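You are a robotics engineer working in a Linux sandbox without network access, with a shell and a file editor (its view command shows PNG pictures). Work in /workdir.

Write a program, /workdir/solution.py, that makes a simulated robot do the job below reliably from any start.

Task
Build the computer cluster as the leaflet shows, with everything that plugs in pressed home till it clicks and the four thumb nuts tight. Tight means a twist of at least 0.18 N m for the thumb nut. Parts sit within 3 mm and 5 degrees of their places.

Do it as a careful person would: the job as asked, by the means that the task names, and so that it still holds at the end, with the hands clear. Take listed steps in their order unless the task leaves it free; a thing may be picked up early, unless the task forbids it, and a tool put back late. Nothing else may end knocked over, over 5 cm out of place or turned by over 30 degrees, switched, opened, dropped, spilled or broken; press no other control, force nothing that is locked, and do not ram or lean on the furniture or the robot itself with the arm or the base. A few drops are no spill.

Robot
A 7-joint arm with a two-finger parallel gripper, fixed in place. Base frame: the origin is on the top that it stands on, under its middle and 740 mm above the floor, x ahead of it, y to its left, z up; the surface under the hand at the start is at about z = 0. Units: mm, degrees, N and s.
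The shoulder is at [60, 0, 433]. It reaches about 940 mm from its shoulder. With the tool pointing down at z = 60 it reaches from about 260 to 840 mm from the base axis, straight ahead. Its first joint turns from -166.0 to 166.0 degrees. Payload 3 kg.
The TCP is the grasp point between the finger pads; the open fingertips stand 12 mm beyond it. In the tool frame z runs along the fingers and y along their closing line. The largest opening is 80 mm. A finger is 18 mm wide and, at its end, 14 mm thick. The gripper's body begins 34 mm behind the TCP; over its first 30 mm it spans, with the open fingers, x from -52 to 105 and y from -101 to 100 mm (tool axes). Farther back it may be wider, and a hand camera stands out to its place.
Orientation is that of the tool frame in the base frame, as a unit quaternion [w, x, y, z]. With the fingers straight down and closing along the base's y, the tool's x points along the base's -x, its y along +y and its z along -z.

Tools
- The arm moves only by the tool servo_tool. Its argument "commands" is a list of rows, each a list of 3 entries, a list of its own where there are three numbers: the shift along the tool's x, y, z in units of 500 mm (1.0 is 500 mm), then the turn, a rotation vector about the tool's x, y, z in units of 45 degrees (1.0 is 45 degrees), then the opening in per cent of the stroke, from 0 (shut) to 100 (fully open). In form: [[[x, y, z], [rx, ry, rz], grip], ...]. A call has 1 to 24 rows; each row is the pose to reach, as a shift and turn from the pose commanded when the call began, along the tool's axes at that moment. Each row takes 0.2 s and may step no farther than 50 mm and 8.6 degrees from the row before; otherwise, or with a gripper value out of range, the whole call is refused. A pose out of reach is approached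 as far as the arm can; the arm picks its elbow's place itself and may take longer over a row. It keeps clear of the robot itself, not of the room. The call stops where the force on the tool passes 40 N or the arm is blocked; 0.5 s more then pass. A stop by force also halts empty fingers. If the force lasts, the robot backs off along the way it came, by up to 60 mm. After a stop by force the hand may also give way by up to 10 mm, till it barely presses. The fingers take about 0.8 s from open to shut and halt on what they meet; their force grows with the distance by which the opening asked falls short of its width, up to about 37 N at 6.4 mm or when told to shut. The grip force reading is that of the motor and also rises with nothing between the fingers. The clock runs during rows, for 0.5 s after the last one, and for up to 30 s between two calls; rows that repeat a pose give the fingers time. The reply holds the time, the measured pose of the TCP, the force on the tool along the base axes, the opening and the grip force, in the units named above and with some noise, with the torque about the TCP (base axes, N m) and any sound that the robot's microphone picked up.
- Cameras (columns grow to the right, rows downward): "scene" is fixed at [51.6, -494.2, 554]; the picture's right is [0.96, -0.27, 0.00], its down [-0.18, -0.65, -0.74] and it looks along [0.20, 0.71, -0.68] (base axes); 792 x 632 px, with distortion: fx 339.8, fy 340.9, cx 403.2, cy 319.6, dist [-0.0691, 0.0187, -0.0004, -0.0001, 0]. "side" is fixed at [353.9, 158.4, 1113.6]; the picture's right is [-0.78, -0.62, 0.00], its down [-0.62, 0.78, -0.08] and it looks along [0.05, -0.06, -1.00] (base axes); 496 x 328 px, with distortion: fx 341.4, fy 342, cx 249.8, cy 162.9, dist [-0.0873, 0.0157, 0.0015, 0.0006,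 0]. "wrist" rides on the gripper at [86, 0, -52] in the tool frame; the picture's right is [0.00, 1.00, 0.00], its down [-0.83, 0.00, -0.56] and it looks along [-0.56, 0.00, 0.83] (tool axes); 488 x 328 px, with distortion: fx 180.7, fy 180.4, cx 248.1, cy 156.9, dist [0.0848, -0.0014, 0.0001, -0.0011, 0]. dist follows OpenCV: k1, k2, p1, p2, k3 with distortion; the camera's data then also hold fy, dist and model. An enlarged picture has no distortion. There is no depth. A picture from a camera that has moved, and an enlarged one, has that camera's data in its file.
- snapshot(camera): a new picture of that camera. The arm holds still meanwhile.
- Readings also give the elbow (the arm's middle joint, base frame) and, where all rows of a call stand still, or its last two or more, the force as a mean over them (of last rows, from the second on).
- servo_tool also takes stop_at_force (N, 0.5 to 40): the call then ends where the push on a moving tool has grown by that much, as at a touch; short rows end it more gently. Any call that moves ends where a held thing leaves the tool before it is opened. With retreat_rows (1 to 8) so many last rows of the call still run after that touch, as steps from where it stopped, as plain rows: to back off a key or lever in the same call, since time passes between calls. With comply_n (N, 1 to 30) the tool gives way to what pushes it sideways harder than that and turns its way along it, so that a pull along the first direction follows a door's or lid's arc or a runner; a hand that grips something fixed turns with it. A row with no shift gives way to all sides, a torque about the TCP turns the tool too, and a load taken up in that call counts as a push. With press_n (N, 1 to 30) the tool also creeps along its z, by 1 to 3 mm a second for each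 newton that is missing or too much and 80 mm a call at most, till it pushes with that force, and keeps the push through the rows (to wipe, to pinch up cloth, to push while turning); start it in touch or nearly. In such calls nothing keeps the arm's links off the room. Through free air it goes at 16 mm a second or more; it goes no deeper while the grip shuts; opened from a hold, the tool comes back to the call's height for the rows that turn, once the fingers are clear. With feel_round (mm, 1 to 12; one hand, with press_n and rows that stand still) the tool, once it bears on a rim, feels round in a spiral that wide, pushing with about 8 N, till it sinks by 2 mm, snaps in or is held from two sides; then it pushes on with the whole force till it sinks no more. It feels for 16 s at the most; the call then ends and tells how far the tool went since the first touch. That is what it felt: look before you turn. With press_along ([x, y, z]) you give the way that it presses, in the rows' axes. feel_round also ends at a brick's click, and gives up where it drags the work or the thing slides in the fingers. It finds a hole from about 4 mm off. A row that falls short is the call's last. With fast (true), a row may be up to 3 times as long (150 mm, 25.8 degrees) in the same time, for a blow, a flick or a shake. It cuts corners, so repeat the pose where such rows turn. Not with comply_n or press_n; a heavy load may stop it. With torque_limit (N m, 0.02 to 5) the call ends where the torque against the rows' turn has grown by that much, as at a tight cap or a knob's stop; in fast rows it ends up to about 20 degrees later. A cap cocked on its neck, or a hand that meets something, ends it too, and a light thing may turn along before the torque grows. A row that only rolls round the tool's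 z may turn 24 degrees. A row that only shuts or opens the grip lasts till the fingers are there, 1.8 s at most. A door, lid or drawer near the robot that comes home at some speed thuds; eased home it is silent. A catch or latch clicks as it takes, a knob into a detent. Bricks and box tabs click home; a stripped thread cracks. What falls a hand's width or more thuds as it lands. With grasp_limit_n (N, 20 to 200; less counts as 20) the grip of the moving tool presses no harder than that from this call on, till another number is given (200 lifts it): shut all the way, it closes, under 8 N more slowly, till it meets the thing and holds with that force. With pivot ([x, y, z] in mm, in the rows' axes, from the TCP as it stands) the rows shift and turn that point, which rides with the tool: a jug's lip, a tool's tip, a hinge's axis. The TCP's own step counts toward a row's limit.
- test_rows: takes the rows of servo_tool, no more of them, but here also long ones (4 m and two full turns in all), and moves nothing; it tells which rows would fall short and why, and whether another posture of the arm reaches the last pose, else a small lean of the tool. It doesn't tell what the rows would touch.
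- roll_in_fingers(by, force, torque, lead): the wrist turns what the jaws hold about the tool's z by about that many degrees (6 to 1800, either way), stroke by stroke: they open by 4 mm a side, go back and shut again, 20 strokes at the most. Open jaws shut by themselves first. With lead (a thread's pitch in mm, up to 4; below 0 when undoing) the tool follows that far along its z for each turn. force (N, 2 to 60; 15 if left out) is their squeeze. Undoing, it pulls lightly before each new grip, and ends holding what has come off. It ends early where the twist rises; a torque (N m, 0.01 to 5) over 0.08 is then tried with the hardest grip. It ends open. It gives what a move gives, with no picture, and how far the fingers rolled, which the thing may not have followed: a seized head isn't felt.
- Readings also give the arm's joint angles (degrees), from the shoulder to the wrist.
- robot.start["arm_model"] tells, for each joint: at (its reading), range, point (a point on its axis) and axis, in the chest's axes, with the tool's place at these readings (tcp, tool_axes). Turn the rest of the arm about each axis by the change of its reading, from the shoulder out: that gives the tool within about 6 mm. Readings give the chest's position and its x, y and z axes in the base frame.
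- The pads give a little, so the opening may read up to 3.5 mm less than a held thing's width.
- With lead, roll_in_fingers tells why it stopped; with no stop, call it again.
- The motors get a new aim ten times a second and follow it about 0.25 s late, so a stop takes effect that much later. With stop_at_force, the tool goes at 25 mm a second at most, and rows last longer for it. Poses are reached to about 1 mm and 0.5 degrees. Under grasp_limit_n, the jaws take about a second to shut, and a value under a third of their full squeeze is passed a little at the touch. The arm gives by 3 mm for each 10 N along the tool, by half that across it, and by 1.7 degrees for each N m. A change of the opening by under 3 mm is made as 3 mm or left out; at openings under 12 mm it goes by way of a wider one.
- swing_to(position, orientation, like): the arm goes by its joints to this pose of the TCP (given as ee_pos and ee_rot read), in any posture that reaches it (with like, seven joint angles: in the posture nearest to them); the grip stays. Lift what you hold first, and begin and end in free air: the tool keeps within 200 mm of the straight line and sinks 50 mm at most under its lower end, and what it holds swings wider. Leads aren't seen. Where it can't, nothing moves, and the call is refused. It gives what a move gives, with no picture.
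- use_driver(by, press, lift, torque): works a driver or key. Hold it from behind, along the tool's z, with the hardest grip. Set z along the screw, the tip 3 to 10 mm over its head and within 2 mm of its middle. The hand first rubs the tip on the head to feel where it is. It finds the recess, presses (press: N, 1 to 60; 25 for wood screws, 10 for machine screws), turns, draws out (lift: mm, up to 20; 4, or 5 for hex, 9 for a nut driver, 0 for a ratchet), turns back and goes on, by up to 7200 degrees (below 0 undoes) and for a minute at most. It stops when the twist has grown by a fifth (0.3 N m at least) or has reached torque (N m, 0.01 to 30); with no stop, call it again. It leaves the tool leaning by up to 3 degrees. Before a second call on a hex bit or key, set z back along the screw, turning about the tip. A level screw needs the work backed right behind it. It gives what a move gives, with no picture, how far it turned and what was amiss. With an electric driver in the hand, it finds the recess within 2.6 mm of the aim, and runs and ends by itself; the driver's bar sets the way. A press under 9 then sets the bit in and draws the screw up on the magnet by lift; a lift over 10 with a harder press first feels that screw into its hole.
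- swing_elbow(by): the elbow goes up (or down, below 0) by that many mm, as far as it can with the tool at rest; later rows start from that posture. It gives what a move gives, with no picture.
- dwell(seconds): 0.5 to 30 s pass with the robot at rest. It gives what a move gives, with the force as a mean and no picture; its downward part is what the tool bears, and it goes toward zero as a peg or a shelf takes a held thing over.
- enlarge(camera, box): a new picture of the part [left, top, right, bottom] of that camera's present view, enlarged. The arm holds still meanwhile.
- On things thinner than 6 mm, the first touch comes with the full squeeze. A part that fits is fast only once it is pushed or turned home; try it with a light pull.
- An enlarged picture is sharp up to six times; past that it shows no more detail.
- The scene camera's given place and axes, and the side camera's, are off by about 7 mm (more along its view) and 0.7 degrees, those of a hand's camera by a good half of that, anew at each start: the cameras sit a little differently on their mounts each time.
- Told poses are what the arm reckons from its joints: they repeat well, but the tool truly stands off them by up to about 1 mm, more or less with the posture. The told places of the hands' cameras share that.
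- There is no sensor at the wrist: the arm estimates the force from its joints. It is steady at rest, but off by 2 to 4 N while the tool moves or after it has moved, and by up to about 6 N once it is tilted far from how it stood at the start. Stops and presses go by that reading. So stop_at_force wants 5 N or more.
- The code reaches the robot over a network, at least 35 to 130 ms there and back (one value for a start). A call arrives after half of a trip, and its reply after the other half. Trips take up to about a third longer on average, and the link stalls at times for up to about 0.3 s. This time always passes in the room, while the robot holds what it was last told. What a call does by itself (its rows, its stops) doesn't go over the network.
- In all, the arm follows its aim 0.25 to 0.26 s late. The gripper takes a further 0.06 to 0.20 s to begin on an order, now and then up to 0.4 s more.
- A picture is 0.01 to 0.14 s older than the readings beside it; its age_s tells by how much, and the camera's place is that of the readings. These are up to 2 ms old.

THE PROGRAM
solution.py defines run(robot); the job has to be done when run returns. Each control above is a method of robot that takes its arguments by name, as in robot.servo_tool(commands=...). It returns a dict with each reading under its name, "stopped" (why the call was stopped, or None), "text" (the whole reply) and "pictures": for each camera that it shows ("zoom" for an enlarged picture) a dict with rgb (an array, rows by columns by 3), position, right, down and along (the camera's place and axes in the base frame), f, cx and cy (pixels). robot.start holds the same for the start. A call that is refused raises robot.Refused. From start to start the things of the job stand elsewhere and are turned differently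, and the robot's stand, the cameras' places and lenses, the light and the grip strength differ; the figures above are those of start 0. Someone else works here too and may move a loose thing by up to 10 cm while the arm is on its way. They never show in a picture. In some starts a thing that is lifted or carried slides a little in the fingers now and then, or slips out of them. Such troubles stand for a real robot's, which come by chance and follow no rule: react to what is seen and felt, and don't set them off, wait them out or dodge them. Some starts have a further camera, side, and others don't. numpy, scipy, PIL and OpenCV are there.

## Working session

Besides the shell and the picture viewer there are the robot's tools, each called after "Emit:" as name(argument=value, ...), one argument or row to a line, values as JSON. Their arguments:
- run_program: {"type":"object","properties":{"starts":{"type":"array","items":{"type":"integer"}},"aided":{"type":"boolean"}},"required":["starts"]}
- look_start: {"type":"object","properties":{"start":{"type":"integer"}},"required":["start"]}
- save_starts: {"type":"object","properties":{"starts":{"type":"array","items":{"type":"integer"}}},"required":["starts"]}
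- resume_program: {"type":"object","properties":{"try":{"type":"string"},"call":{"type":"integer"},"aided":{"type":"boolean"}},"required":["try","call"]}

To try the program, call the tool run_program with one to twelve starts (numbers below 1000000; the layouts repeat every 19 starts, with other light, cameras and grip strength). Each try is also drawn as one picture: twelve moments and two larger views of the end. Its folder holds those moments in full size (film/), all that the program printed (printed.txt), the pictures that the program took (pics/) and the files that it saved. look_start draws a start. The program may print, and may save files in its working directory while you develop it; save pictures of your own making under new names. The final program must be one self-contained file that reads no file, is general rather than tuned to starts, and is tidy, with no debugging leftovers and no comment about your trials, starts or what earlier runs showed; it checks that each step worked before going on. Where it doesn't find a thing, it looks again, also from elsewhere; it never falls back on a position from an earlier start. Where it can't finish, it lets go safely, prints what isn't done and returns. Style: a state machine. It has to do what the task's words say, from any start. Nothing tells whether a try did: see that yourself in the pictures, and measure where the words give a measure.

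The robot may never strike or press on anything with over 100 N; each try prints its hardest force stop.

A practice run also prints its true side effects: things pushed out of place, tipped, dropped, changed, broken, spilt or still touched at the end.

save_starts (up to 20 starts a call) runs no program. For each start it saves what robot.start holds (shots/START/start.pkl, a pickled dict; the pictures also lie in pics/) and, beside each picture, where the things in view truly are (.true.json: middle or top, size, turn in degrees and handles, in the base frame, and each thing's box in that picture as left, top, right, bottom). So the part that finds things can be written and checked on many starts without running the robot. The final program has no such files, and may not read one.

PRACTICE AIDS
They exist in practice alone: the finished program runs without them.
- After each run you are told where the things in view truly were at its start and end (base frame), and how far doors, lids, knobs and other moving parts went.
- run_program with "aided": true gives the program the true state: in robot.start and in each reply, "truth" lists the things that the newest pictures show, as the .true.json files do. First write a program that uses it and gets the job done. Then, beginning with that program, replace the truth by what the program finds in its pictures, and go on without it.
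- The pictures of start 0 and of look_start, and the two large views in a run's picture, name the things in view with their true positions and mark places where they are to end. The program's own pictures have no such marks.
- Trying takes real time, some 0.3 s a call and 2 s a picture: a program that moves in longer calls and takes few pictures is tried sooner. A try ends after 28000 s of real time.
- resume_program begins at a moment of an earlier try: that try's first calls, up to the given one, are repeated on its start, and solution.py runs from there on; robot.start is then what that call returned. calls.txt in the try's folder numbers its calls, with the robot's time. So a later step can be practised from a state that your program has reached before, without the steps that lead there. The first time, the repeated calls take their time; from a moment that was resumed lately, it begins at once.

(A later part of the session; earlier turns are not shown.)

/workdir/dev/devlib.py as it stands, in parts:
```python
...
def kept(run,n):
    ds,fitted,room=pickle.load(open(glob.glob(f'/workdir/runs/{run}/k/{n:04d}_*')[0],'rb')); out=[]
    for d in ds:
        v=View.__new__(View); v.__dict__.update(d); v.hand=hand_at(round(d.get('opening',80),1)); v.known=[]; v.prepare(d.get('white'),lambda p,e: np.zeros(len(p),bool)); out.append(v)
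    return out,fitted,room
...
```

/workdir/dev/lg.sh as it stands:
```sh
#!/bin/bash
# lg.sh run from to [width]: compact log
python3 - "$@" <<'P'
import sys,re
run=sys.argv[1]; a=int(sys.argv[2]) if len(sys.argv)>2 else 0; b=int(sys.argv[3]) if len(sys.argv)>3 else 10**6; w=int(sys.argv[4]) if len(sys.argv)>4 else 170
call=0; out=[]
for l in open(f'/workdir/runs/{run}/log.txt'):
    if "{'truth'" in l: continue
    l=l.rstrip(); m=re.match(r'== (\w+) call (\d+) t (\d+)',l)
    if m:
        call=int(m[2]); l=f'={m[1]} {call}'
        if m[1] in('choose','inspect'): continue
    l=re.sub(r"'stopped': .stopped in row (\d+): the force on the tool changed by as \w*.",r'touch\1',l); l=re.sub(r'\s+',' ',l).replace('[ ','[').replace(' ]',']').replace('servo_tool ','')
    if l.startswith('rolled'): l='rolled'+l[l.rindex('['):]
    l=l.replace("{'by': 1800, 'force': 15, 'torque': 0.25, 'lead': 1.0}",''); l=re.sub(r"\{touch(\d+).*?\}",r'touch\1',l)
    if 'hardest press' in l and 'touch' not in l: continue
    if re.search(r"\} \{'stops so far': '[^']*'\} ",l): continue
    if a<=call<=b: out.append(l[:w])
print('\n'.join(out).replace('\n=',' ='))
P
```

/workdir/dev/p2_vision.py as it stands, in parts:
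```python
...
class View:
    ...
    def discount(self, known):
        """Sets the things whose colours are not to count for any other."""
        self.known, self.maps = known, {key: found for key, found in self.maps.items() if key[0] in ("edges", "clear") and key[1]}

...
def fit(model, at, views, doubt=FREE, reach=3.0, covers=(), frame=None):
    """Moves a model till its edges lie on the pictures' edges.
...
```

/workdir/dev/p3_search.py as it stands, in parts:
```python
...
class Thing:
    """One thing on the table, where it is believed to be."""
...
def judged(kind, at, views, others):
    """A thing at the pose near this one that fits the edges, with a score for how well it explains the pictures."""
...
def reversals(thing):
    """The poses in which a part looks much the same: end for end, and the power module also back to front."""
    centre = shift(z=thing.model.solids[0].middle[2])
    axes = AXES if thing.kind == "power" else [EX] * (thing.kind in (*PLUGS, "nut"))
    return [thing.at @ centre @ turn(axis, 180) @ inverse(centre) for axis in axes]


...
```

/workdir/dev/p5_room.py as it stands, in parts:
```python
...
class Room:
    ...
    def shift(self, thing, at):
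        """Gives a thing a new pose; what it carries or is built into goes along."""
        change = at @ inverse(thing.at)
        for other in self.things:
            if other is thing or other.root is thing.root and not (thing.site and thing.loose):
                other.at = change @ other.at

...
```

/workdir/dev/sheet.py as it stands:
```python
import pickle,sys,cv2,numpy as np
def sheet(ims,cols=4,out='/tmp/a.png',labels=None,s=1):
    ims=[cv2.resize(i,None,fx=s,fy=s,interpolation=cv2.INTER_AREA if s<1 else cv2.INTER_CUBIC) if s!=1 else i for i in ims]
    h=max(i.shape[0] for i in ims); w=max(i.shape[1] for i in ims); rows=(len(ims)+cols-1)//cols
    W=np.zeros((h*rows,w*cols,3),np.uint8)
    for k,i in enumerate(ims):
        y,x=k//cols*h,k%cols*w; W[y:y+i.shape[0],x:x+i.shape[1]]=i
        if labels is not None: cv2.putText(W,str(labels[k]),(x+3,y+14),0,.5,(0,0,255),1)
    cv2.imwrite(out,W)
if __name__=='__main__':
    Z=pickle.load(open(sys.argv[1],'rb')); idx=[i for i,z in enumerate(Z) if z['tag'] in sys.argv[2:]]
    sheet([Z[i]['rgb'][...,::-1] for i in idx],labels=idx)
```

```bash
cd /workdir/dev; echo "### 80 first part"; awk '/^== /{c=$4; w=$8} /(PICK|REPLAN|FAULT|DRAG|CORN)/{sub(/^(\[[0-9]+\] )+/,""); print c, w, substr($0,1,105)}' ../runs/029_start80/log.txt | sed -E 's/ +/ /g; s/tcp\[[^]]*\]//; s/\.( |\])/\1/g' | head -n 34; ./lg.sh 029_start80 4370 4400 120 | tail -5;  echo "### 88"; sed -n 1304,1545p ../runs/029_start88/log.txt | grep -E "^(stroke|FAULT|ends|==|   standoff|PICK)" | sed -E 's/ +/ /g' | awk '/^stroke/{printf "%s/%s/%s/%s ", $2,$3,$4,$5; next} {print substr($0,1,90)}'
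```

```text
### 80 first part
161 800 PICK drive 1.7 w30  -> table 8° [278 591 14] 0° [ 62 517 5]
200 875 PICK board 2.2 w13  -> goal 5° [248 664 -1] 5° [282 350 15]
214 900 FAULT the board is not in the fingers
671 1588 PICK yellow 2.7 w36  -> table -14° [473 672 8] -20° [210 659 4]
800 1769 PICK drive 3.0 w30  -> table 1° [461 586 15] -15° [ 517 -188 5]
821 1807 REPLAN drive 0.8 w30  -> table -11° [ 517 -188 5]
937 1917 PICK spacer 1.0 w15  -> table -1° [415 160 5] 0° [ 575 -100 0]
1045 2047 PICK drive 2.1 w30  -> table 4° [186 356 5] 0° [ 85 400 5]
1174 2177 PICK drive 2.1 w30  -> table 4° [427 423 5] 0° [ 62 733 5]
1305 2334 PICK spacer 1.4 w15  -> table -0° [481 121 1] 0° [575 -25 0]
1426 2461 PICK nut 2.3 w25  -> table 0° [268 -94 0] 0° [ 475 -125 0]
1551 2596 PICK spacer 1.5 w15  -> table 0° [ 292 -174 0] 0° [ 275 -175 0]
1688 2790 PICK spacer 1.4 w15  -> table 0° [492 208 0] 0° [175 525 0]
1806 2956 PICK blue 1.3 w44  -> table 0° [465 509 4] 0° [465 466 4]
1940 3135 PICK fuse 3.1 w18  -> table 0° [ 347 -135 3] 0° [ 425 -196 3]
2075 3291 PICK nut 1.8 w25  -> table 0° [409 336 -0] 0° [450 375 0]
2075 3291 FAULT the fingers did not get round the nut
2178 3468 PICK nut 2.3 w25  -> table 0° [482 160 -0] 0° [450 325 0]
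2303 3625 PICK nut 2.2 w25  -> table 10° [409 336 -0] 10° [450 400 0]
2303 3625 FAULT the fingers did not get round the nut
2422 3753 PICK nut 3.0 w25  -> table -15° [409 336 -0] -15° [450 400 0]
2422 3753 FAULT the nut is not where it was
2512 3893 PICK nut 1.9 w25  -> table 0° [438 270 -0] 0° [475 275 0]
2636 4092 PICK nut 3.1 w25  -> table 25° [409 336 -0] 25° [450 400 0]
2636 4092 FAULT the fingers did not get round the nut
2753 4264 PICK nut 2.9 w25  -> table 0° [409 336 -0] 0° [450 400 0]
2861 4400 PICK blue 2.1 w44  -> table 5° [465 466 4] 5° [165 684 4]
2861 4400 FAULT the blue is not where it was
2877 4422 PICK nut 2.8 w25  -> table 13° [449 403 5] -30° [575 125 0]
2914 4482 PICK board 3.2 w13  -> goal 7° [368 363 10] 0° [282 350 15]
2949 4546 PICK yellow 6.6 w44  -> holder 50° [208 659 4] -40° [428 697 15]
2998 4608 PICK yellow 4.3 w44  -> goal -4° [429 697 14] -5° [304 383 28]
3037 4672 PICK red 6.9 w44  -> holder 50° [384 770 3] -40° [429 697 16]
3078 4729 PICK red 5.5 w44  -> goal -4° [430 696 13] -5° [306 422 28]
=release 4373
EARLY STOP
### 88
== tighten call 2088 t 2503 wall 4121 cpu 378 322MB
 standoff [0.17 0.56 5.82] [1.9, -2.4, 1.1]
ends [np.int64(-215), np.int64(105)] [360.0, -260.0]
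96/96/0/-0.01 287/383/0/0.01 293/676/0/-0.11 294/970/0/0.04 296/1266/0/-0.01 298/1563/0/-0.01 295/1858/0/0.05 288/2147/0/0.25 97/2244/0/0.17 12/2256/0/0.24 4/2260/1/-0.07 4/2263/2/-0.22 3/2266/3/-0.01 == release call 2137 t 2662 wall 4449 cpu 378 322MB
== choose call 2139 t 2664 wall 4453 cpu 378 322MB
== pick call 2139 t 2664 wall 4453 cpu 378 322MB
PICK nut 2.7 w25 tcp[ 0 0 16] -> goal -1° [ 448. -246. 4.] -0° [231. -51. 81.]
== lift call 2151 t 2679 wall 4468 cpu 378 322MB
== bring call 2154 t 2682 wall 4472 cpu 379 322MB
FAULT the nut is not in the fingers
== recover call 2156 t 2686 wall 4478 cpu 380 322MB
== choose call 2157 t 2688 wall 4478 cpu 380 322MB
== search_near call 2157 t 2688 wall 4478 cpu 380 322MB
== choose call 2183 t 2711 wall 4502 cpu 381 322MB
== pick call 2183 t 2711 wall 4502 cpu 381 322MB
PICK nut 2.5 w25 tcp[ 0 0 17] -> goal 0° [ 622. -289. 0.] -0° [231. -51. 81.]
== lift call 2196 t 2727 wall 4516 cpu 381 322MB
== bring call 2199 t 2729 wall 4520 cpu 382 322MB
== align call 2205 t 2740 wall 4533 cpu 382 322MB
== insert call 2217 t 2750 wall 4548 cpu 384 322MB
 standoff [-0.14 0.33 4.92] [0.3, 0.1, -1.2]
 standoff [-0.14 0.33 4.92] [0.3, 0.1, -1.2]
== tighten call 2221 t 2755 wall 4555 cpu 384 322MB
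 standoff [-0.14 0.33 4.92] [0.3, 0.1, -1.2]
ends [np.int64(-25), np.int64(65)] [70.0, -30.0]
62/62/0/0.07 89/151/0/0.07 88/239/0/-0.05 89/328/0/0.0 89/417/0/0.04 89/506/0/-0.03 87/593/0/0.0 89/682/0/-0.11 88/770/0/0.01 88/858/0/0.11 87/946/0/0.06 86/1031/0/0.07 87/1118/0/0.14 88/1206/0/0.01 85/1291/0/0.15 87/1378/0/0.04 88/1466/0/-0.13 85/1551/0/0.08 88/1639/0/-0.02 88/1727/0/0.11 85/1812/0/0.06 88/1900/0/-0.01 88/1988/0/-0.05 87/2076/0/0.02 87/2163/0/0.15 85/2248/0/-0.05 5/2253/1/-0.22 4/2257/2/0.09 4/2261/3/-0.25 == release call 2334 t 2988 wall 5013 cpu 385 322MB
== choose call 2336 t 2991 wall 5017 cpu 385 322MB
== pick call 2336 t 2991 wall 5017 cpu 385 322MB
PICK nut 2.3 w25 tcp[ 0 0 17] -> goal 0° [ 547. -217. -0.] -0° [335. 150. 81.]
== lift call 2351 t 3010 wall 5034 cpu 385 322MB
== bring call 2354 t 3013 wall 5039 cpu 386 322MB
== align call 2361 t 3028 wall 5059 cpu 389 322MB
== insert call 2373 t 3038 wall 5075 cpu 391 322MB
 standoff [ 0.35 -0.34 6.51] [1.6, -2.3, 1.9]
 standoff [ 0.35 -0.34 6.51] [1.6, -2.3, 1.9]
== tighten call 2377 t 3043 wall 5081 cpu 391 322MB
 standoff [ 0.35 -0.34 6.51] [1.6, -2.3, 1.9]
ends [np.int64(-290), np.int64(25)] [70.0, -320.0]
14/14/0/0.04 298/312/0/-0.05 293/605/0/0.1 289/894/0/0.06 296/1190/0/0.18 296/1486/0/0.06 292/1778/0/0.05 289/2068/0/0.24 164/2232/0/0.19 13/2245/0/0.17 6/2251/0/0.28 0/2251/1/-0.01 0/2251/2/0.18 1/2252/3/0.04 == release call 2430 t 3206 wall 5494 cpu 391 322MB
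== choose call 2432 t 3209 wall 5498 cpu 391 322MB
== inspect call 2432 t 3209 wall 5498 cpu 391 322MB
== choose call 2439 t 3217 wall 5507 cpu 392 322MB
== pick call 2439 t 3217 wall 5507 cpu 392 322MB
PICK nut 3.2 w25 tcp[ 0 0 19] -> goal 0° [ 397. -192. -0.] -0° [231. 150. 81.]
== lift call 2450 t 3228 wall 5520 cpu 392 322MB
== bring call 2453 t 3231 wall 5525 cpu 393 322MB
== align call 2457 t 3239 wall 5537 cpu 394 322MB
== replan call 2462 t 3244 wall 5545 cpu 395 322MB
== bring call 2462 t 3244 wall 5545 cpu 395 322MB
== align call 2463 t 3246 wall 5549 cpu 395 322MB
== insert call 2475 t 3256 wall 5567 cpu 397 322MB
 standoff [ 0.41 0.67 -0.54] [3.4, -1.5, 1.9]
 standoff [ 0.41 0.67 -0.54] [3.4, -1.5, 1.9]
== tighten call 2479 t 3262 wall 5575 cpu 397 322MB
 standoff [ 0.41 0.67 -0.54] [3.4, -1.5, 1.9]
ends [np.int64(-180), np.int64(135)] [180.0, -220.0]
130/130/0/0.04 307/437/0/-0.09 307/744/0/0.01 306/1050/0/0.1 307/1357/0/0.04 306/1662/0/-0.01 306/1968/0/0.06 275/2243/0/0.05 6/2248/0/-0.01 60/2309/0/0.02 60/2369/0/0.11 60/2429/0/0.06 60/2488/0/0.19 60/2549/0/0.11 60/2609/0/0.03 60/2669/0/0.05 60/2729/0/0.1 60/2789/0/0.05 60/2849/0/0.0 60/2909/0/0.14 60/2970/0/0.1 60/3030/0/0.02 60/3090/0/0.13 60/3150/0/0.01 61/3211/0/0.06 60/3271/0/0.01 60/3331/0/0.07 60/3391/0/0.13 == release call 2588 t 3527 wall 6018 cpu 398 322MB
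== choose call 2590 t 3531 wall 6020 cpu 398 322MB
== finish call 2590 t 3531 wall 6020 cpu 398 322MB
```

```bash
cd /workdir/dev; ./lg.sh 029_start82 843 900 150 | grep -v "^ travel"; echo ...; ./lg.sh 029_start82 1170 1560 150 | grep -v "^ travel" | head -20; ./lg.sh 029_start82 1900 2090 150 | grep -v "^ travel" | head -30
```

```text
=pick 843
PICK drive 6.1 w30 tcp[11 0 19] -> holder -30° [285. 500. 5.] 60° [422. -427. 16.]
[123] glance drive 0.81 [-0.18 0.18 -0.19] [0.08 0.17 -0.04]
at grip [-0.34 -0.05 0.91 -0.15 0.17 0.16]
[124] note drive 0.44 [0.02 0.01 0.03 0. -0.13 0.01] 29.1 =lift 857
[125] load drive 0.9 [0. -0. 0.] 29.1
[126] note drive 0.88 [-0.29 -0.03 -0.12 0.13 -1.42 -0.12] 29.1 =bring 860
 ! 862 swing_to {} {'stopped': 'the held thing left the tool; the commanded pose is now the ', 'heard': 'thud'} [1.9, -0.1, -0.3]
FAULT the drive is not in the fingers =recover 862 =search_near 863
[127] hunt [('drive', [334.0, 464.0, 5.0], 0.7)]
[128] close drive [478.81 323.33 7.5] 0.71 moved [2.82 4.66] up [1. -0.04 -0.03 7.91] =pick 897
PICK drive 6.1 w30 tcp[11 0 19] -> holder -32° [474. 309. 8.] 60° [422. -427. 16.]
[129] glance drive 0.48 [-0.58 0.54 -0.01] [0.66 -0.04 0.14]
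at grip [-0.23 -1.08 -0.2 0.24 0.35 -0.]
[130] note drive 0.35 [0.03 0. 0.04 -0. -0.13 0.01] 29.1
...
=insert 1171
 ! 1175 {'stop_at_force': 6} touch4 [0.9, -0.2, 1.0]
 standoff [-0.18 -0.23 5.22] [0.9, -0.2, 1.0]
 ! 1176 {'press_n': 28, 'press_along': [0.08194189363838973, 0.002080657487766134, 0.9966349366399782], 'feel_round': 3} {'stopped': 'stopped in row 4
felt [-1.1, -0.6, -5.4] =release 1176
opened [-1.26 0.42 0.59] [0.5, 1.5, 1.1] =search_table 1178
hunt [('drive', [514.0, 53.0, 22.0], 0.44), ('drive', [512.0, -120.0, 22.0], 0.4)]
[191] close drive [508.18 46.42 24.36] 0.25 moved [8.5 22.68] up [-0.35 -0.03 0.93 10.29] =search_table 1288
hunt [('drive', [511.0, -121.0, 21.0], 0.42), ('drive', [509.0, -24.0, 21.0], 0.32)]
[192] close drive [508.32 -120.35 23.52] 0.28 moved [5.25 16.44] up [0.41 0.1 0.9 9.9] =search_table 1375
hunt [('drive', [217.0, -66.0, 22.0], 0.33)]
[193] close drive [219.56 -70.67 34.91] 0.18 moved [14.96 179.67] up [0.1 0.11 0.99 20.04]
[194] close deck [158.98 -322.11 11.41] 0.65 moved [1.28 0.47] up [-0. -0. 1. -0.09]
[195] close nut [476.93 -254.66 7.91] 0.86 moved [1.43 2.46] up [-0. -0.02 1. -0.09]
[196] close nut [388.08 -97.52 7.72] 0.9 moved [0.84 3.75] up [0. -0.02 1. -0.28]
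[197] close nut [447.42 -81.15 7.51] 0.83 moved [1.37 17.14] up [0.01 -0.02 1. -0.48]
[198] close nut [562.12 -320.73 8.05] 0.86 moved [1.63 8.31] up [-0.01 -0.01 1. 0.05]
[199] close fuse [256.88 -393.29 3.41] 0.7 moved [2.1 3.69] up [1. 0.02 -0.03 3.53]
[200] close power [363.99 -405.1 14.95] 0.71 moved [26.64 179.73] up [1. 0.02 -0.05 15.47]
[201] close spacer [477.23 -29.38 29.89] 0.82 moved [2.04 36.19] up [0. -0. 1. -0.11]
[225] close drive [249.45 -106.36 32.21] 0.6 moved [38.19 179.26] up [1. 0. -0.01 32.32]
[226] close nut [300.03 -599.73 7.9] 0.83 moved [0.35 4.24] up [-0.02 -0.01 1. -0.1] =drag 1965
DRAG drive True [[-0.02 -0.16 -0.99]
 [251.83 -129.1 51.86]] [77.71 -77.71 0.]
[227] close drive [318.88 -167.3 22.47] 0.25 moved [25.57 87.98] up [0.05 0.45 0.89 9.03] =search_near 1981
[228] hunt [('drive', [253.0, -107.0, 31.0], 0.65)]
[229] close drive [253.13 -106.78 31.85] 0.56 moved [1.98 4.35] up [0.9 -0.02 -0.43 38.3]
[230] close spacer [304.62 -224.85 29.89] 0.82 moved [0.19 9.18] up [0. 0. 1. -0.11] =drag 2023
DRAG drive True [[-0.11 -0.06 -0.99]
 [247.88 -116.08 59.35]] [-60.3 -5.28 0.]
 ! 2030 {'press_n': 8, 'press_along': [0.03273103303576334, -0.12546895997042617, 0.9915574716376007]} {'out of reach, approached as far as the arm ca
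[231] close drive [212.31 -102.79 29.12] 0.18 moved [28.84 140.36] up [-0.1 -0.03 0.99 14.16] =search_near 2040
[232] hunt [('drive', [249.0, -107.0, 32.0], 0.71)]
[233] close drive [248.79 -106.93 31.55] 0.6 moved [0.72 1.32] up [0.9 -0.02 -0.44 38.16] =drag 2071
DRAG drive True [[-0.12 -0.04 -0.99]
 [246.54 -119.54 59.59]] [-72.47 -12.78 0.]
 ! 2078 {'press_n': 8, 'press_along': [0.06832835107855571, -0.09747229276668555, 0.9928899176553717]} {'stopped': 'stopped in row 8: the force on the
 ! 2079 {'press_n': 8, 'press_along': [0.06754596082998646, -0.09948390995739606, 0.9927439220842114]} {'out of reach, approached as far as the arm ca
[234] close drive [211.79 -110.02 25.24] 0.15 moved [26.92 140.2] up [0.22 -0.83 -0.51 32.86] =uncover 2089 =pick 2089
PICK fuse 2.9 w18 tcp[11 0 6] -> table 0° [257. -390. 3.] 0° [72. -600. 3.]
[235] glance fuse 0.48 [0.22 0.07 -0.06] [-0.62 0.1 -0.02]
at grip [0.6 0.15 -0.65 -0.22 0.31 -0.03]
[236] note fuse 0.26 [-0.05 0. -0.06 -0. 0.09 0.] 17.7
```

```bash
cd /workdir/dev; cat t_k2.py; ./lg.sh 029_start88 2439 2479 130 | grep -v "^ travel"; ./lg.sh 029_start80 200 700 130 | grep -v "^ travel" | head -20;  ./lg.sh 029_start80 2880 2930 130 | grep -v "^ travel"
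```

```text
from devlib import *
ims=[]
for a in sys.argv[1:]:
    if '_' in a: run=a; continue
    raw=a.endswith('r'); n=int(a.rstrip('r')); vs,fitted,room=kept(run,n)
    for v in vs:
        im=draw(v,[] if raw else [(MODELS[k],at) for k,at in fitted],s=1,gain=float(os.environ.get("G",1.3))); im=cv2.resize(im,(400,269),interpolation=cv2.INTER_AREA); cv2.putText(im,f'{run[9:]}:{n}',(5,20),0,.6,(0,255,255),2); ims.append(im)
C=int(os.environ.get('C',4))
while len(ims)%C: ims.append(ims[0]*0)
cv2.imwrite('/workdir/pics/k.png',np.vstack([np.hstack(ims[i:i+C]) for i in range(0,len(ims),C)]))
=pick 2439
PICK nut 3.2 w25 tcp[0 0 19] -> goal 0° [397. -192. -0.] -0° [231. 150. 81.]
[404] glance nut 0.52 [-0.55 0.07 -0.32] [0.03 0.21 -0.02]
at grip [0.43 0. 0.26 -0.03 0.26 0.07]
[405] note nut 0.45 [-0.05 -0. -0.05 -0. 0.04 0.] 23.8 =lift 2450
[406] load nut 0.89 [-0.2 -0.3 -0.] 23.8
[407] note nut 0.52 [-0.05 -0.12 0.03 -0.09 -0.27 0.01] 23.8 =bring 2453
[408] load nut 0.76 [-0.05 1.83 0.27] 23.8 SLID =replan 2462
REPLAN nut 3.3 w25 tcp[-1 0 20] -> goal -0° [231. 150. 81.] =bring 2462
[409] load nut 0.75 [-0. -0. -0.] 23.8
[410] glance deck 0.69 [-0.31 1.01 0.13] [-0.02 0. -0.18]
[411] glance base 0.84 [-0.29 -0.59 -0.02] [0. -0. -0.]
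[412] load nut 0.74 [-0. -0. -0.] 23.8
[413] glance base 0.75 [0.8 0. -0.08] [0. -0. -0.] =insert 2475
 standoff [0.41 0.67 -0.54] [3.4, -1.5, 1.9]
 standoff [0.41 0.67 -0.54] [3.4, -1.5, 1.9] =tighten 2479
 standoff [0.41 0.67 -0.54] [3.4, -1.5, 1.9]
ends [np.int64(-180), np.int64(135)] [180.0, -220.0]
stroke 130 130 0 0.04 [2.4, 0.1, 1.2] [-0.39 0.14 0.3]
stroke 307 437 0 -0.09 [2.6, -0.5, 1.0] [0.01 0.44 0.8]
stroke 307 744 0 0.01 [1.9, -0.3, -0.1] [0.11 0.24 0.6]
stroke 306 1050 0 0.1 [1.6, 0.0, 1.6] [0.01 0.24 0.9]
stroke 307 1357 0 0.04 [2.4, -0.3, 3.7] [0.11 0.14 0.4]
stroke 306 1662 0 -0.01 [3.5, -0.5, 0.2] [-0.29 -0.06 0.4]
stroke 306 1968 0 0.06 [1.5, -1.3, 0.9] [0.11 0.34 0.3]
stroke 275 2243 0 0.05 [2.1, -0.5, 0.3] [0.21 0.34 0.2]
stroke 6 2248 0 -0.01 [2.4, -0.6, 0.6] [-0.39 0.14 0.3]
stroke 60 2309 0 0.02 [2.4, 0.3, 2.3] [-0.09 0.14 0.4]
stroke 60 2369 0 0.11 [2.3, -1.2, 3.2] [-0.09 0.44 0.4]
stroke 60 2429 0 0.06 [1.8, -0.4, 0.5] [-0.49 0.24 0.3]
 ! 2528 {'torque_limit': 0.2} {'stopped': 'stopped in row 8: the torque grew by the amount asked; the c'} [3.8, 0.2, 1.3]
stroke 60 2488 0 0.19 [3.8, 0.2, 1.3] [-0.29 0.14 0.6]
stroke 60 2549 0 0.11 [1.7, -0.7, 1.1] [-0.39 0.24 0.5]
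stroke 60 2609 0 0.03 [1.9, 1.0, 1.0] [-0.49 0.24 0.4]
stroke 60 2669 0 0.05 [2.0, -1.6, 3.4] [-0.29 0.04 0.5]
stroke 60 2729 0 0.1 [1.6, -0.6, 0.8] [-0.59 0.44 0.6]
stroke 60 2789 0 0.05 [1.7, -0.3, 1.4] [-0.19 0.44 0.7]
stroke 60 2849 0 0.0 [2.0, -0.3, 1.8] [-0.29 0.44 0.4]
stroke 60 2909 0 0.14 [1.4, 0.7, 1.8] [-0.19 0.44 0.6]
stroke 60 2970 0 0.1 [2.8, -0.9, 2.8] [-0.39 0.54 0.9]
stroke 60 3030 0 0.02 [2.6, -0.1, -0.1] [-0.39 0.54 0.9]
stroke 60 3090 0 0.13 [0.9, -1.0, 0.5] [-0.59 0.54 0.9]
stroke 60 3150 0 0.01 [-0.2, -0.8, -0.2] [-0.39 0.54 0.9]
stroke 61 3211 0 0.06 [1.7, 0.7, 0.7] [-0.39 0.34 0.9]
stroke 60 3271 0 0.01 [1.0, -0.9, 0.1] [-0.19 0.24 0.9]
stroke 60 3331 0 0.07 [3.5, -0.2, 0.9] [-0.49 0.44 0.6]
stroke 60 3391 0 0.13 [2.5, -0.8, -0.2] [-0.29 0.34 0.6]
=pick 200
PICK board 2.2 w13 tcp[8 -2 17] -> goal 5° [248. 664. -1.] 5° [282. 350. 15.]
[13] glance board 0.83 [-0.02 0.18 0.55] [0.08 -0.14 -0.04]
at grip [0.23 -0.39 0.68 0.12 -0.15 0.18]
[14] note board 0.7 [0.01 -0. -0.02 -0.02 0.02 0.01] 12.8 =lift 211
[15] load board 0.95 [0.42 0.91 0.13] 12.8
[16] note board 0.67 [0.45 -0.45 -0.29 -0.04 -0.09 0.13] 12.8 =bring 214
 ! 216 swing_to {} {'stopped': 'the held thing left the tool; the commanded pose is now the '} [0.0, -0.7, 1.5]
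FAULT the board is not in the fingers =recover 216 =search_near 217
[17] hunt [('board', [314.0, 372.0, 13.0], 0.33), ('board', [301.0, 291.0, 6.0], 0.15)]
[18] close board [320.94 379.16 24.65] 0.3 moved [15.69 2.82] up [-0.08 0.01 1. 18.87] =search_table 252
hunt [('board', [319.0, 397.0, 6.0], 0.19), ('board', [379.0, 512.0, 0.0], 0.0)] =search_table 346
hunt [('board', [315.0, 369.0, 8.0], 0.3)] =search_table 447
hunt [('board', [313.0, 373.0, 7.0], 0.32), ('board', [301.0, 278.0, 0.0], 0.0)]
[19] close board [317.48 375.11 11.28] 0.22 moved [6.3 3.2] up [0.05 0.03 1. 5.49]
[20] close card tray [402.01 625.12 5.96] 0.73 moved [3.89 0.08] up [-0. -0. 1. -1.79]
[21] close power tray [397.35 67.84 8.31] 0.73 moved [4.15 0.21] up [-0. 0. 1. -1.19]
[22] close red [367.37 763.87 6.89] 0.84 moved [3.64 3.51] up [1. -0.01 0.01 2.55]
[23] close yellow [488.87 675.97 14.68] 0.77 moved [4.94 1.51] up [0.98 0.14 0.13 8.3]
[24] close blue [482.37 506.85 8.03] 0.82 moved [4.32 2.89] up [1. 0. -0.05 4.57]
=lift 2888
[142] load nut 0.85 [0. -0. 0.] 24.0
[143] note nut 0.8 [0.28 -0.27 0.47 -0.39 -0.31 0.24] 24.0 =bring 2891
[144] load nut 0.92 [0. 0. 0.] 24.0 =put_down 2898
 ! 2900 {'stop_at_force': 6} touch5 [-1.7, 0.3, 2.4] =release 2900
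opened [0.42 -0.1 -0.22] [-3.0, 0.5, 2.2]
[145] close board [368.83 362.76 15.8] 0.71 moved [0.31 0.07] up [0.03 -0.12 0.99 10.04] =pick 2914
PICK board 3.2 w13 tcp[8 1 16] -> goal 7° [368. 363. 10.] 0° [282. 350. 15.]
[146] glance board 0.84 [0.64 -0.71 0.44] [-0.1 0.36 -0.01]
at grip [-0.53 0.03 0.18 0.02 -0.15 -0.13]
[147] note board 0.59 [-0.02 -0.01 -0.03 0.02 0. -0.] 12.8 =lift 2925
[148] load board 0.95 [0. 0. -0.] 12.8
[149] note board 0.75 [-0.39 -0.22 -0.03 -0.03 0.04 0.04] 12.8 =bring 2928
[150] load board 0.95 [0. 0. -0.] 12.8
[151] glance base 0.55 [-0.84 0.14 0.01] [0.01 -0. -0.15]
[152] load board 0.95 [-0. 0. -0.] 12.8
[153] glance base 0.65 [-0.43 -0.01 0.08] [0.02 -0.01 -0.02]
```

```bash
cd /workdir/dev; sed -n 1,99p p3_search.py; ./lg.sh 029_start82 1139 1180 130 | grep -v "^ travel" | head -14
```

```text
# ----------------------------------------------------------------------------- finding things

PLUGS = (*CARD_COLOURS, "drive", "power", "fuse")
UPRIGHT, ON_BACK = np.eye(4), turn(EY, -90)
RESTS = {**{kind: [ON_BACK, turn(EY, 90), turn(EX, 90), turn(EX, -90), turn(EX, 180), UPRIGHT] for kind in PLUGS},
         "spacer": [UPRIGHT, turn(EX, 90)], "nut": [UPRIGHT, turn(EX, 180), turn(EY, 90)], "leaflet": [turn(EX, 60)]}
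FURNITURE = ("board", "leaflet", "deck", "base", "card tray", "power tray")
FIXTURES = ("stand", "cluster", "leaflet", "base", "card tray", "power tray")
FAINT, FAIR, SURE = 0.3, 0.5, 0.62
DOUBT = 3.0  # mm by which a thing may be off till it is seen from near by


def rests_of(kind):
    return RESTS.get(kind, [UPRIGHT])


def leanings(kind):
    """The ways that a thing may lean on another."""
    if kind in ("spacer", "nut"):
        return [turn(EX, lean) for lean in (30, 50, 70, 115, 145)]
    return [turn(axis, lean) @ rest for rest in rests_of(kind)[:2] for axis in (EX, EY) for lean in (-55, -28, 28, 55)]


class Thing:
    """One thing on the table, where it is believed to be."""

    def __init__(self, kind, at, score=1.0):
        self.kind, self.model, self.at, self.score = kind, MODELS[kind], at, score
        self.site, self.doubt, self.moves, self.drags, self.failed, self.sought = None, DOUBT, 0, 0, [], []

    @property
    def loose(self):
        """Whether it is a part that is not built in yet."""
        return self.kind not in FIXTURES and (self.site is None or self.site.use == "holder")

    @property
    def denials(self):
        """How many close looks have failed to show it at this place."""
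        return sum(np.linalg.norm(place - self.middle) < 15 for place in self.sought)

    @property
    def root(self):
        """The thing on the table that carries it."""
        return self.site.host.root if self.site else self

    @property
    def middle(self):
        return carry(self.at, self.model.middle)

    @property
    def corners(self):
        return carry(self.at, self.model.corners)

    def distance(self, points):
        return self.model.distance(carry(inverse(self.at), points))


def grounded(places, things):
    """The places, each on the table or on the highest plate that lies there."""
    places = places * [1.0, 1.0, 0.0]
    for thing in things:
        if thing.kind in FURNITURE and thing.kind != "leaflet":
            plate = max(thing.model.solids, key=lambda solid: solid.half[0])
            on = (np.abs(carry(inverse(thing.at), places)) < plate.half)[:, :2].all(1)
            places[on, 2] = np.maximum(places[on, 2], thing.at[2, 3] + plate.hi[2])
    return places


def resting(model, axes, places):
    """Poses of a model, turned so, with its middle over these places and its lowest point at their height."""
    poses = np.tile(axes, (len(places), 1, 1))
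    poses[:, :3, 3] = places - np.r_[carry(axes, model.middle)[:2], lowest(axes, model.shell)]
    return poses


def headings(kind, rest, grain):
    """The ways that a thing may be turned on the table, in steps that move its rim by about two grains."""
    if kind in ("spacer", "nut") and abs(rest[2, 2]) > 0.9:
        return [rest]
    full = 180 if kind in ("base", "deck", "spacer") else 360
    return [turn(EZ, yaw) @ rest for yaw in spread(0, full, np.degrees(2 * grain / MODELS[kind].radius))]


def grain_of(kind):
    return float(np.clip(MODELS[kind].radius / 9, 2.2, 12))


def tried(kind, rests, places, views, grain, samples):
    """A pose for each rest, heading and place, and how well each explains the pictures."""
    model = MODELS[kind]
    poses = [resting(model, axes, places) for rest in rests for axes in headings(kind, rest, grain)]
    return np.array(poses), np.array([likeness(model, like, views, grain, samples) for like in poses])


def peaks(marks, scores, gap, count):
    """The best few of some points or poses, of which no two have all their marks within gap."""
    left, found = np.argsort(-scores)[:min(3000, (scores > 0).sum())], []
    while len(found) < count and len(left):
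        found.append(left[0])
=pick 1139
PICK drive 1.7 w10 tcp[0 0 32] -> goal -5° [365. 297. 13.] -5° [247. -58. 28.]
[183] glance drive 0.95 [1.68 0.37 0.06] [-0.06 0.07 -0.]
at grip [0.08 -0.08 0.55 -0.05 -0.17 0.34]
[184] note drive 0.57 [-0. -0.06 -0.03 0.04 0.08 -0.06] 9.6 =lift 1152
[185] load drive 0.87 [0. 0. -0.] 9.6
[186] note drive 0.81 [-0.16 -0.03 -0.04 -0.04 -0.53 -0.01] 9.6 =bring 1155
[187] load drive 0.81 [-0. 0. 0.] 9.6
[188] glance board 0.49 [0.37 0.48 -0.12] [-0. 0.02 0.22]
[189] load drive 0.73 [0. 0. -0.] 9.6
[190] glance board 0.42 [-0.11 0.41 -0.15] [-0.01 0. 0.08] =insert 1171
 ! 1175 {'stop_at_force': 6} touch4 [0.9, -0.2, 1.0]
 standoff [-0.18 -0.23 5.22] [0.9, -0.2, 1.0]
 ! 1176 {'press_n': 28, 'press_along': [0.08194189363838973, 0.002080657487766134, 0.9966349366399782], 'feel_round': 3} {'stopped
```

```bash
cd /workdir/dev; grep -n -B1 -A2 "^\[403\]\|\[403\]" ../runs/029_start88/log.txt | cut -c1-150; grep -E "close nut" ../runs/029_start88/log.txt | cut -c1-130; G=1.1 python3 t_k2.py 029_start88 403 404r 405r 409r 412r 413 029_start80 18r 029_start82 225r 229 | tail -3; ./lg.sh 029_start76 285 3900 130 | grep -E "board" | head -12
```

```text
1459-   travel [0. 0. 0.] 2
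1460:[403] close nut [ 396.73 -191.96    7.76] 0.75 moved [ 22.19 179.37] up [ 0.01  0.    1.   -0.24]
1461-== choose call 2439 t 3217 wall 5507 cpu 392 322MB
1462-== pick call 2439 t 3217 wall 5507 cpu 392 322MB
[259] close nut [ 379.96 -105.61    7.75] 0.85 moved [0.48 8.09] up [ 0.01 -0.01  1.   -0.25]
[260] close nut [ 547.04 -217.13    7.85] 0.78 moved [0.72 7.07] up [-0.01 -0.01  1.   -0.15]
[261] close nut [ 448.02 -246.45   12.13] 0.82 moved [1.04 2.4 ] up [-0.01 -0.    1.    4.13]
[262] close nut [ 622.12 -289.18    8.42] 0.82 moved [1.73 2.92] up [-0.02 -0.01  1.    0.42]
[403] close nut [ 396.73 -191.96    7.76] 0.75 moved [ 22.19 179.37] up [ 0.01  0.    1.   -0.24]
FAULT the board is not in the fingers =recover 287 =search_near 288
[11] hunt [('board', [472.0, 63.0, 13.0], 0.14), ('board', [535.0, 122.0, 0.0], 0.0)] =search_table 315
hunt [('board', [452.0, 62.0, 5.0], 0.25), ('board', [504.0, -19.0, 0.0], 0.0)] =search_table 419
hunt [('board', [466.0, 68.0, 7.0], 0.27)]
hunt [('board', [464.0, 46.0, 8.0], 0.22)]
hunt [('board', [452.0, 61.0, 6.0], 0.2), ('board', [410.0, -34.0, 0.0], 0.0)]
hunt [('board', [466.0, 65.0, 10.0], 0.28)]
hunt [('board', [475.0, 61.0, 8.0], 0.23), ('board', [422.0, 6.0, 7.0], 0.13)]
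hunt [('board', [450.0, 60.0, 6.0], 0.22), ('board', [410.0, -34.0, 0.0], 0.0)]
hunt [('board', [458.0, 42.0, 6.0], 0.16)]
hunt [('board', [468.0, 44.0, 7.0], 0.23)]
hunt [('board', [458.0, 28.0, 6.0], 0.27), ('board', [582.0, 28.0, 0.0], 0.0)]
```

View /workdir/pics/k.png

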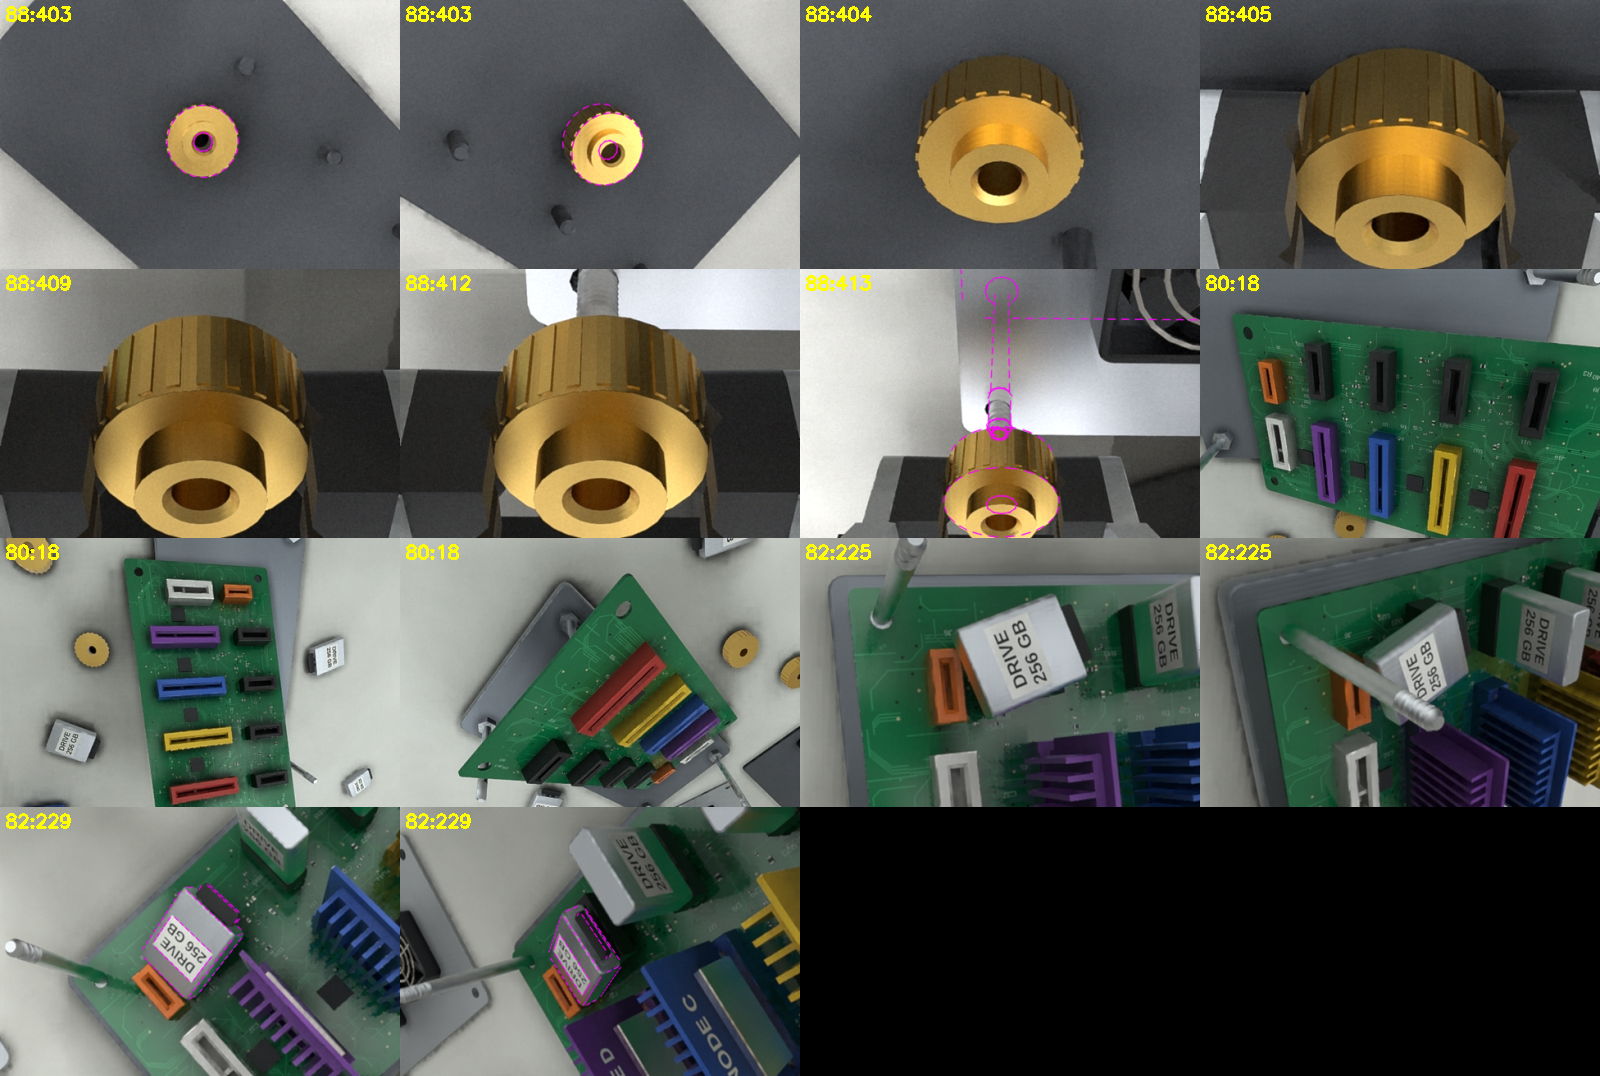

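```bash
cd /workdir/dev; sed -n '/^def likeness/,/^class Imprint/p' p2_vision.py; ./lg.sh 029_start82 0 290 170 | grep -E "drive|=search|=pick|close board" | head -20
```

```text
def likeness(model, poses, views, grain, samples=60):
    """How well the model, in each of many like poses, explains the pictures; grain is the mm that don't matter.

    With fewer than ten samples only the colours count.
    """
    outline, due = np.zeros((2, len(poses)))
    met, weights = np.zeros((2, len(model.colours), len(poses)))
    middles = carry(poses, [model.middle])[:, 0]
    for view in views:
        rows = np.flatnonzero(view.inside(view.project(middles), -model.radius * view.scale(view.ground(view.size / 2, 10))))
        if not len(rows):
            continue
        middle = middles[rows].mean(0)
        level = int(np.clip(np.round(np.log2(grain * view.scale(middle) / 1.6)), 0, 5))
        sight = unit(view.eye - middle) @ poses[rows[0], :3, :3]
        rims, ends, patches = model.look_from(tuple(np.round(sight * 4)), samples)
        lens = np.array([[view.f, 0, view.centre[0]], [0, view.f, view.centre[1]], [0, 0, 2 ** level]]) @ inverse(view.camera)[:3]
        lens = np.float32(lens @ poses[rows]).transpose(1, 0, 2).reshape(-1, 4)

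        def project(points):
            x, y, z = (lens @ points).reshape(3, len(rows), -1)
            z = 1 / np.maximum(z, 1)
            return x * z, y * z

        x, y = project(rims)
        right, bottom = (view.size - 1) / 2 ** level
        share = (view.read("clear", level, x, y) + ((x >= 0) & (y >= 0) & (x <= right) & (y <= bottom))).mean(1) / 2
        due[rows] += share
        for name, points, weight in patches:
            met[model.colours.index(name), rows] += weight * view.read(name, level, *project(points)).mean(1)
            weights[model.colours.index(name), rows] += weight * share
        if samples >= 10:
            found = view.read("edges", level, x, y)
            x, y = np.subtract(project(ends), (x, y))
            outline[rows] += ((found[..., 0] * (y * y - x * x) - found[..., 1] * (2 * x * y)) / (x * x + y * y + 1e-6)).mean(1)
    shares = np.clip(met / (weights + 1e-3), 0, 1)
    colour = np.exp((weights * np.log(shares + 0.05)).sum(0) / (weights.sum(0) + 1e-3)) - 0.05
    like_table = weights[np.equal(model.colours, "pale")].sum(0) / (weights.sum(0) + 1e-3)
    colour = colour.clip(0) * np.minimum(weights.sum(0) / 0.9, 1) * (1 - 0.7 * like_table ** 4)
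    return np.sqrt(colour * outline.clip(0) / np.maximum(due, 0.9)) if samples >= 10 else colour


def polish(model, at, views, scatter, grain, cost=lambda poses: 0, axes=AXES):
    """Improves a pose by rounds of random trials; scatter holds the mm and degrees of the first, in the given axes."""
    random, scatter = np.random.default_rng(0), np.array(scatter, float)
    for _ in range(6):
        trials = random.normal(size=(160, 6)) * scatter * np.minimum(np.arange(160), 1)[:, None]
        poses = nudged(at, model.middle, trials, axes)
        scores = likeness(model, poses, views, grain) - cost(poses)
        best = trials[np.argsort(-scores)[:14]]
        at = nudged(at, model.middle, best[:6].mean(0, keepdims=True), axes)[0]
        scatter, grain = 0.35 * scatter + 0.65 * best.std(0), grain * 0.85
    return at


def nudged(at, middle, twists, axes):
    """Many poses: at, shifted along some axes and turned about them through its point middle."""
    poses = np.tile(at, (len(twists), 1, 1))
    poses[:, :3, :3] = Rotation.from_rotvec(twists[:, 3:] @ axes.T, degrees=True).as_matrix() @ at[:3, :3]
    poses[:, :3, 3] = carry(at, middle) + twists[:, :3] @ axes.T - poses[:, :3, :3] @ middle
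    return poses


class Imprint:
hunt [('drive', [477.0, 324.0, 10.0], 0.76), ('drive', [204.0, 253.0, 8.0], 0.62), ('power', [366.0, -400.0, 14.0], 0.6), ('drive', [330.0, 308.0, 12.0], 0.57), ('power',
hunt [('spacer', [477.0, -28.0, 30.0], 0.77), ('spacer', [305.0, -225.0, 29.0], 0.71), ('spacer', [486.0, -400.0, 7.0], 0.68), ('spacer', [375.0, -368.0, 31.0], 0.64)] =search_table 126
hunt [('drive', [507.0, -127.0, 19.0], 0.47), ('drive', [355.0, -106.0, 24.0], 0.27)]
[2] close drive [508.16 -129.39 21.34] 0.37 moved [1.74 179.24] up [-0.46 -0.1 0.88 8.05] =clear_base 225 =clear_base 225 =clear_base 225 =clear_base 225
[3] close board [121.32 332.39 5.19] 0.69 moved [0.24 0.25] up [-0. -0. 1. -0.61]
[4] close drive [203.74 253.34 5.98] 0.72 moved [1.79 2.49] up [1. 0.01 0.09 4.62] =pick 241
PICK drive 6.5 w30 tcp[14 0 -1] -> table 50° [214. 243. 5.] 45° [285. 500. 5.]
[5] glance drive 0.8 [0.37 0.03 0.03] [0.39 0.05 0.06]
[6] note drive 0.7 [-0.08 -0.01 -0.12 0.01 -0.15 -0.] 28.9 =lift 253
[7] load drive 0.95 [0. 0. -0.] 28.9
[8] note drive 0.83 [-0.25 -0.03 -0.16 -0.04 1.04 0.19] 28.9 =bring 256
[9] load drive 0.9 [-0. 0. -0.] 28.9 =put_down 262 =release 264
[10] close board [121.19 332.53 5.09] 0.71 moved [0.21 0.14] up [0. -0. 1. -0.71]
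[11] close base [283.03 -50.32 44.74] 0.61 moved [0.72 0.06] up [0. -0. 1. -0.51] =pick 284
```

```bash
cd /workdir/dev; cat > t_nut3.py <<'E'
from devlib import *
for run in sys.argv[1:]:
  out=[]
  for f in sorted(glob.glob(f'/workdir/runs/{run}/k/*_nut.pkl')):
    n=int(os.path.basename(f)[:4]); what=os.path.basename(f)[5:-8]
    if what not in('glance','close'): continue
    views,fitted,things=kept(run,n); t=Thing(*fitted[0]); r=reversals(t)[0]
    if what=='glance':
        s=[fit(t.model,a,views,(2,2,1,1,1,2),2.5,[],shift(*t.middle))[1] for a in (t.at,r)]
    else:
        others=[Thing(k,a) for k,a in things if np.linalg.norm(Thing(k,a).middle-t.middle)>25 or k!='nut']
        for v in views: v.discount(others)
        s=[judged('nut',a,views,others).score for a in (t.at,r)]
    out.append(f'{what[0]}{n}:{s[0]*100:.0f}/{s[1]*100:.0f}'+('' if t.at[2,2]>.9 else f'(up{t.at[2,2]:.1f})'))
  print(run[-2:],' '.join(out),flush=True)
E
(python3 t_nut3.py 029_start88 029_start78 029_start83 029_start85 028_start68 > /tmp/a.txt 2>&1 &  python3 t_nut3.py 029_start86 029_start87 029_start91 029_start92 029_start94 > /tmp/b.txt 2>&1; wait); cat /tmp/a.txt /tmp/b.txt
```

```text
88 c259:85/64 c260:78/59 c261:82/58 c262:82/60 g371:75/56 g380:85/60 g385:71/54 g394:68/52 c403:77/70 g404:65/59
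78 c301:79/58 g302:79/56 c307:66/60 g309:64/45 c318:80/57 g319:80/62 c328:77/56 g329:67/52 c338:82/61 g339:65/50
83 c381:77/57 g383:83/60 c392:86/62 g393:67/52 c402:85/62 g403:70/57 c412:87/64 g413:83/61
85 c212:78/57 c213:87/64 c214:84/61 c215:86/60 g315:76/57 g324:71/56 g333:70/52 c338:82/59 g339:72/55 g348:70/55
68 c3:76/54(up0.7) c336:85/58 g338:69/52 c347:76/56 g348:69/51 c357:71/51 g358:78/58 c367:44/53(up0.0) g368:71/90(up0.0) c373:65/59(up-1.0) c374:69/60(up-1.0) c375:-2/-5
86 c323:80/59 c333:85/60 g334:78/61 c343:84/59 g344:79/61 c353:79/60 g354:64/49 c359:84/61 g360:80/62
87 c327:77/52 g329:80/59 c338:86/67 g339:80/59 c348:84/61(up-0.0) g349:58/51(up-0.0) c354:75/54(up0.0) g355:58/46(up-0.0) c360:77/57(up0.7) c365:83/59 g366:70/49 c375:83/61 g376:73/54
91 c288:78/57 g407:75/54 c416:86/65 g417:78/58 c422:81/54 g423:82/55 c432:77/52(up0.0) g433:58/59(up0.0) c438:72/51 g439:84/58 c448:79/56(up-0.0) g449:56/54(up-0.0) c454:78/56(up0.0) g455:57/38(up0.0) c460:80/57 g461:73/53
92 c204:86/63 c205:88/65 c206:89/64 c207:79/56 c216:80/57 g339:66/50 g356:72/56 c365:86/65 g366:71/55 c369:74/54 g370:73/54
94 c312:79/57 g314:76/58 c323:80/59 g324:81/60 c333:88/64 g334:73/54 c343:77/59 g344:74/55 c347:84/63 g348:69/50
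```

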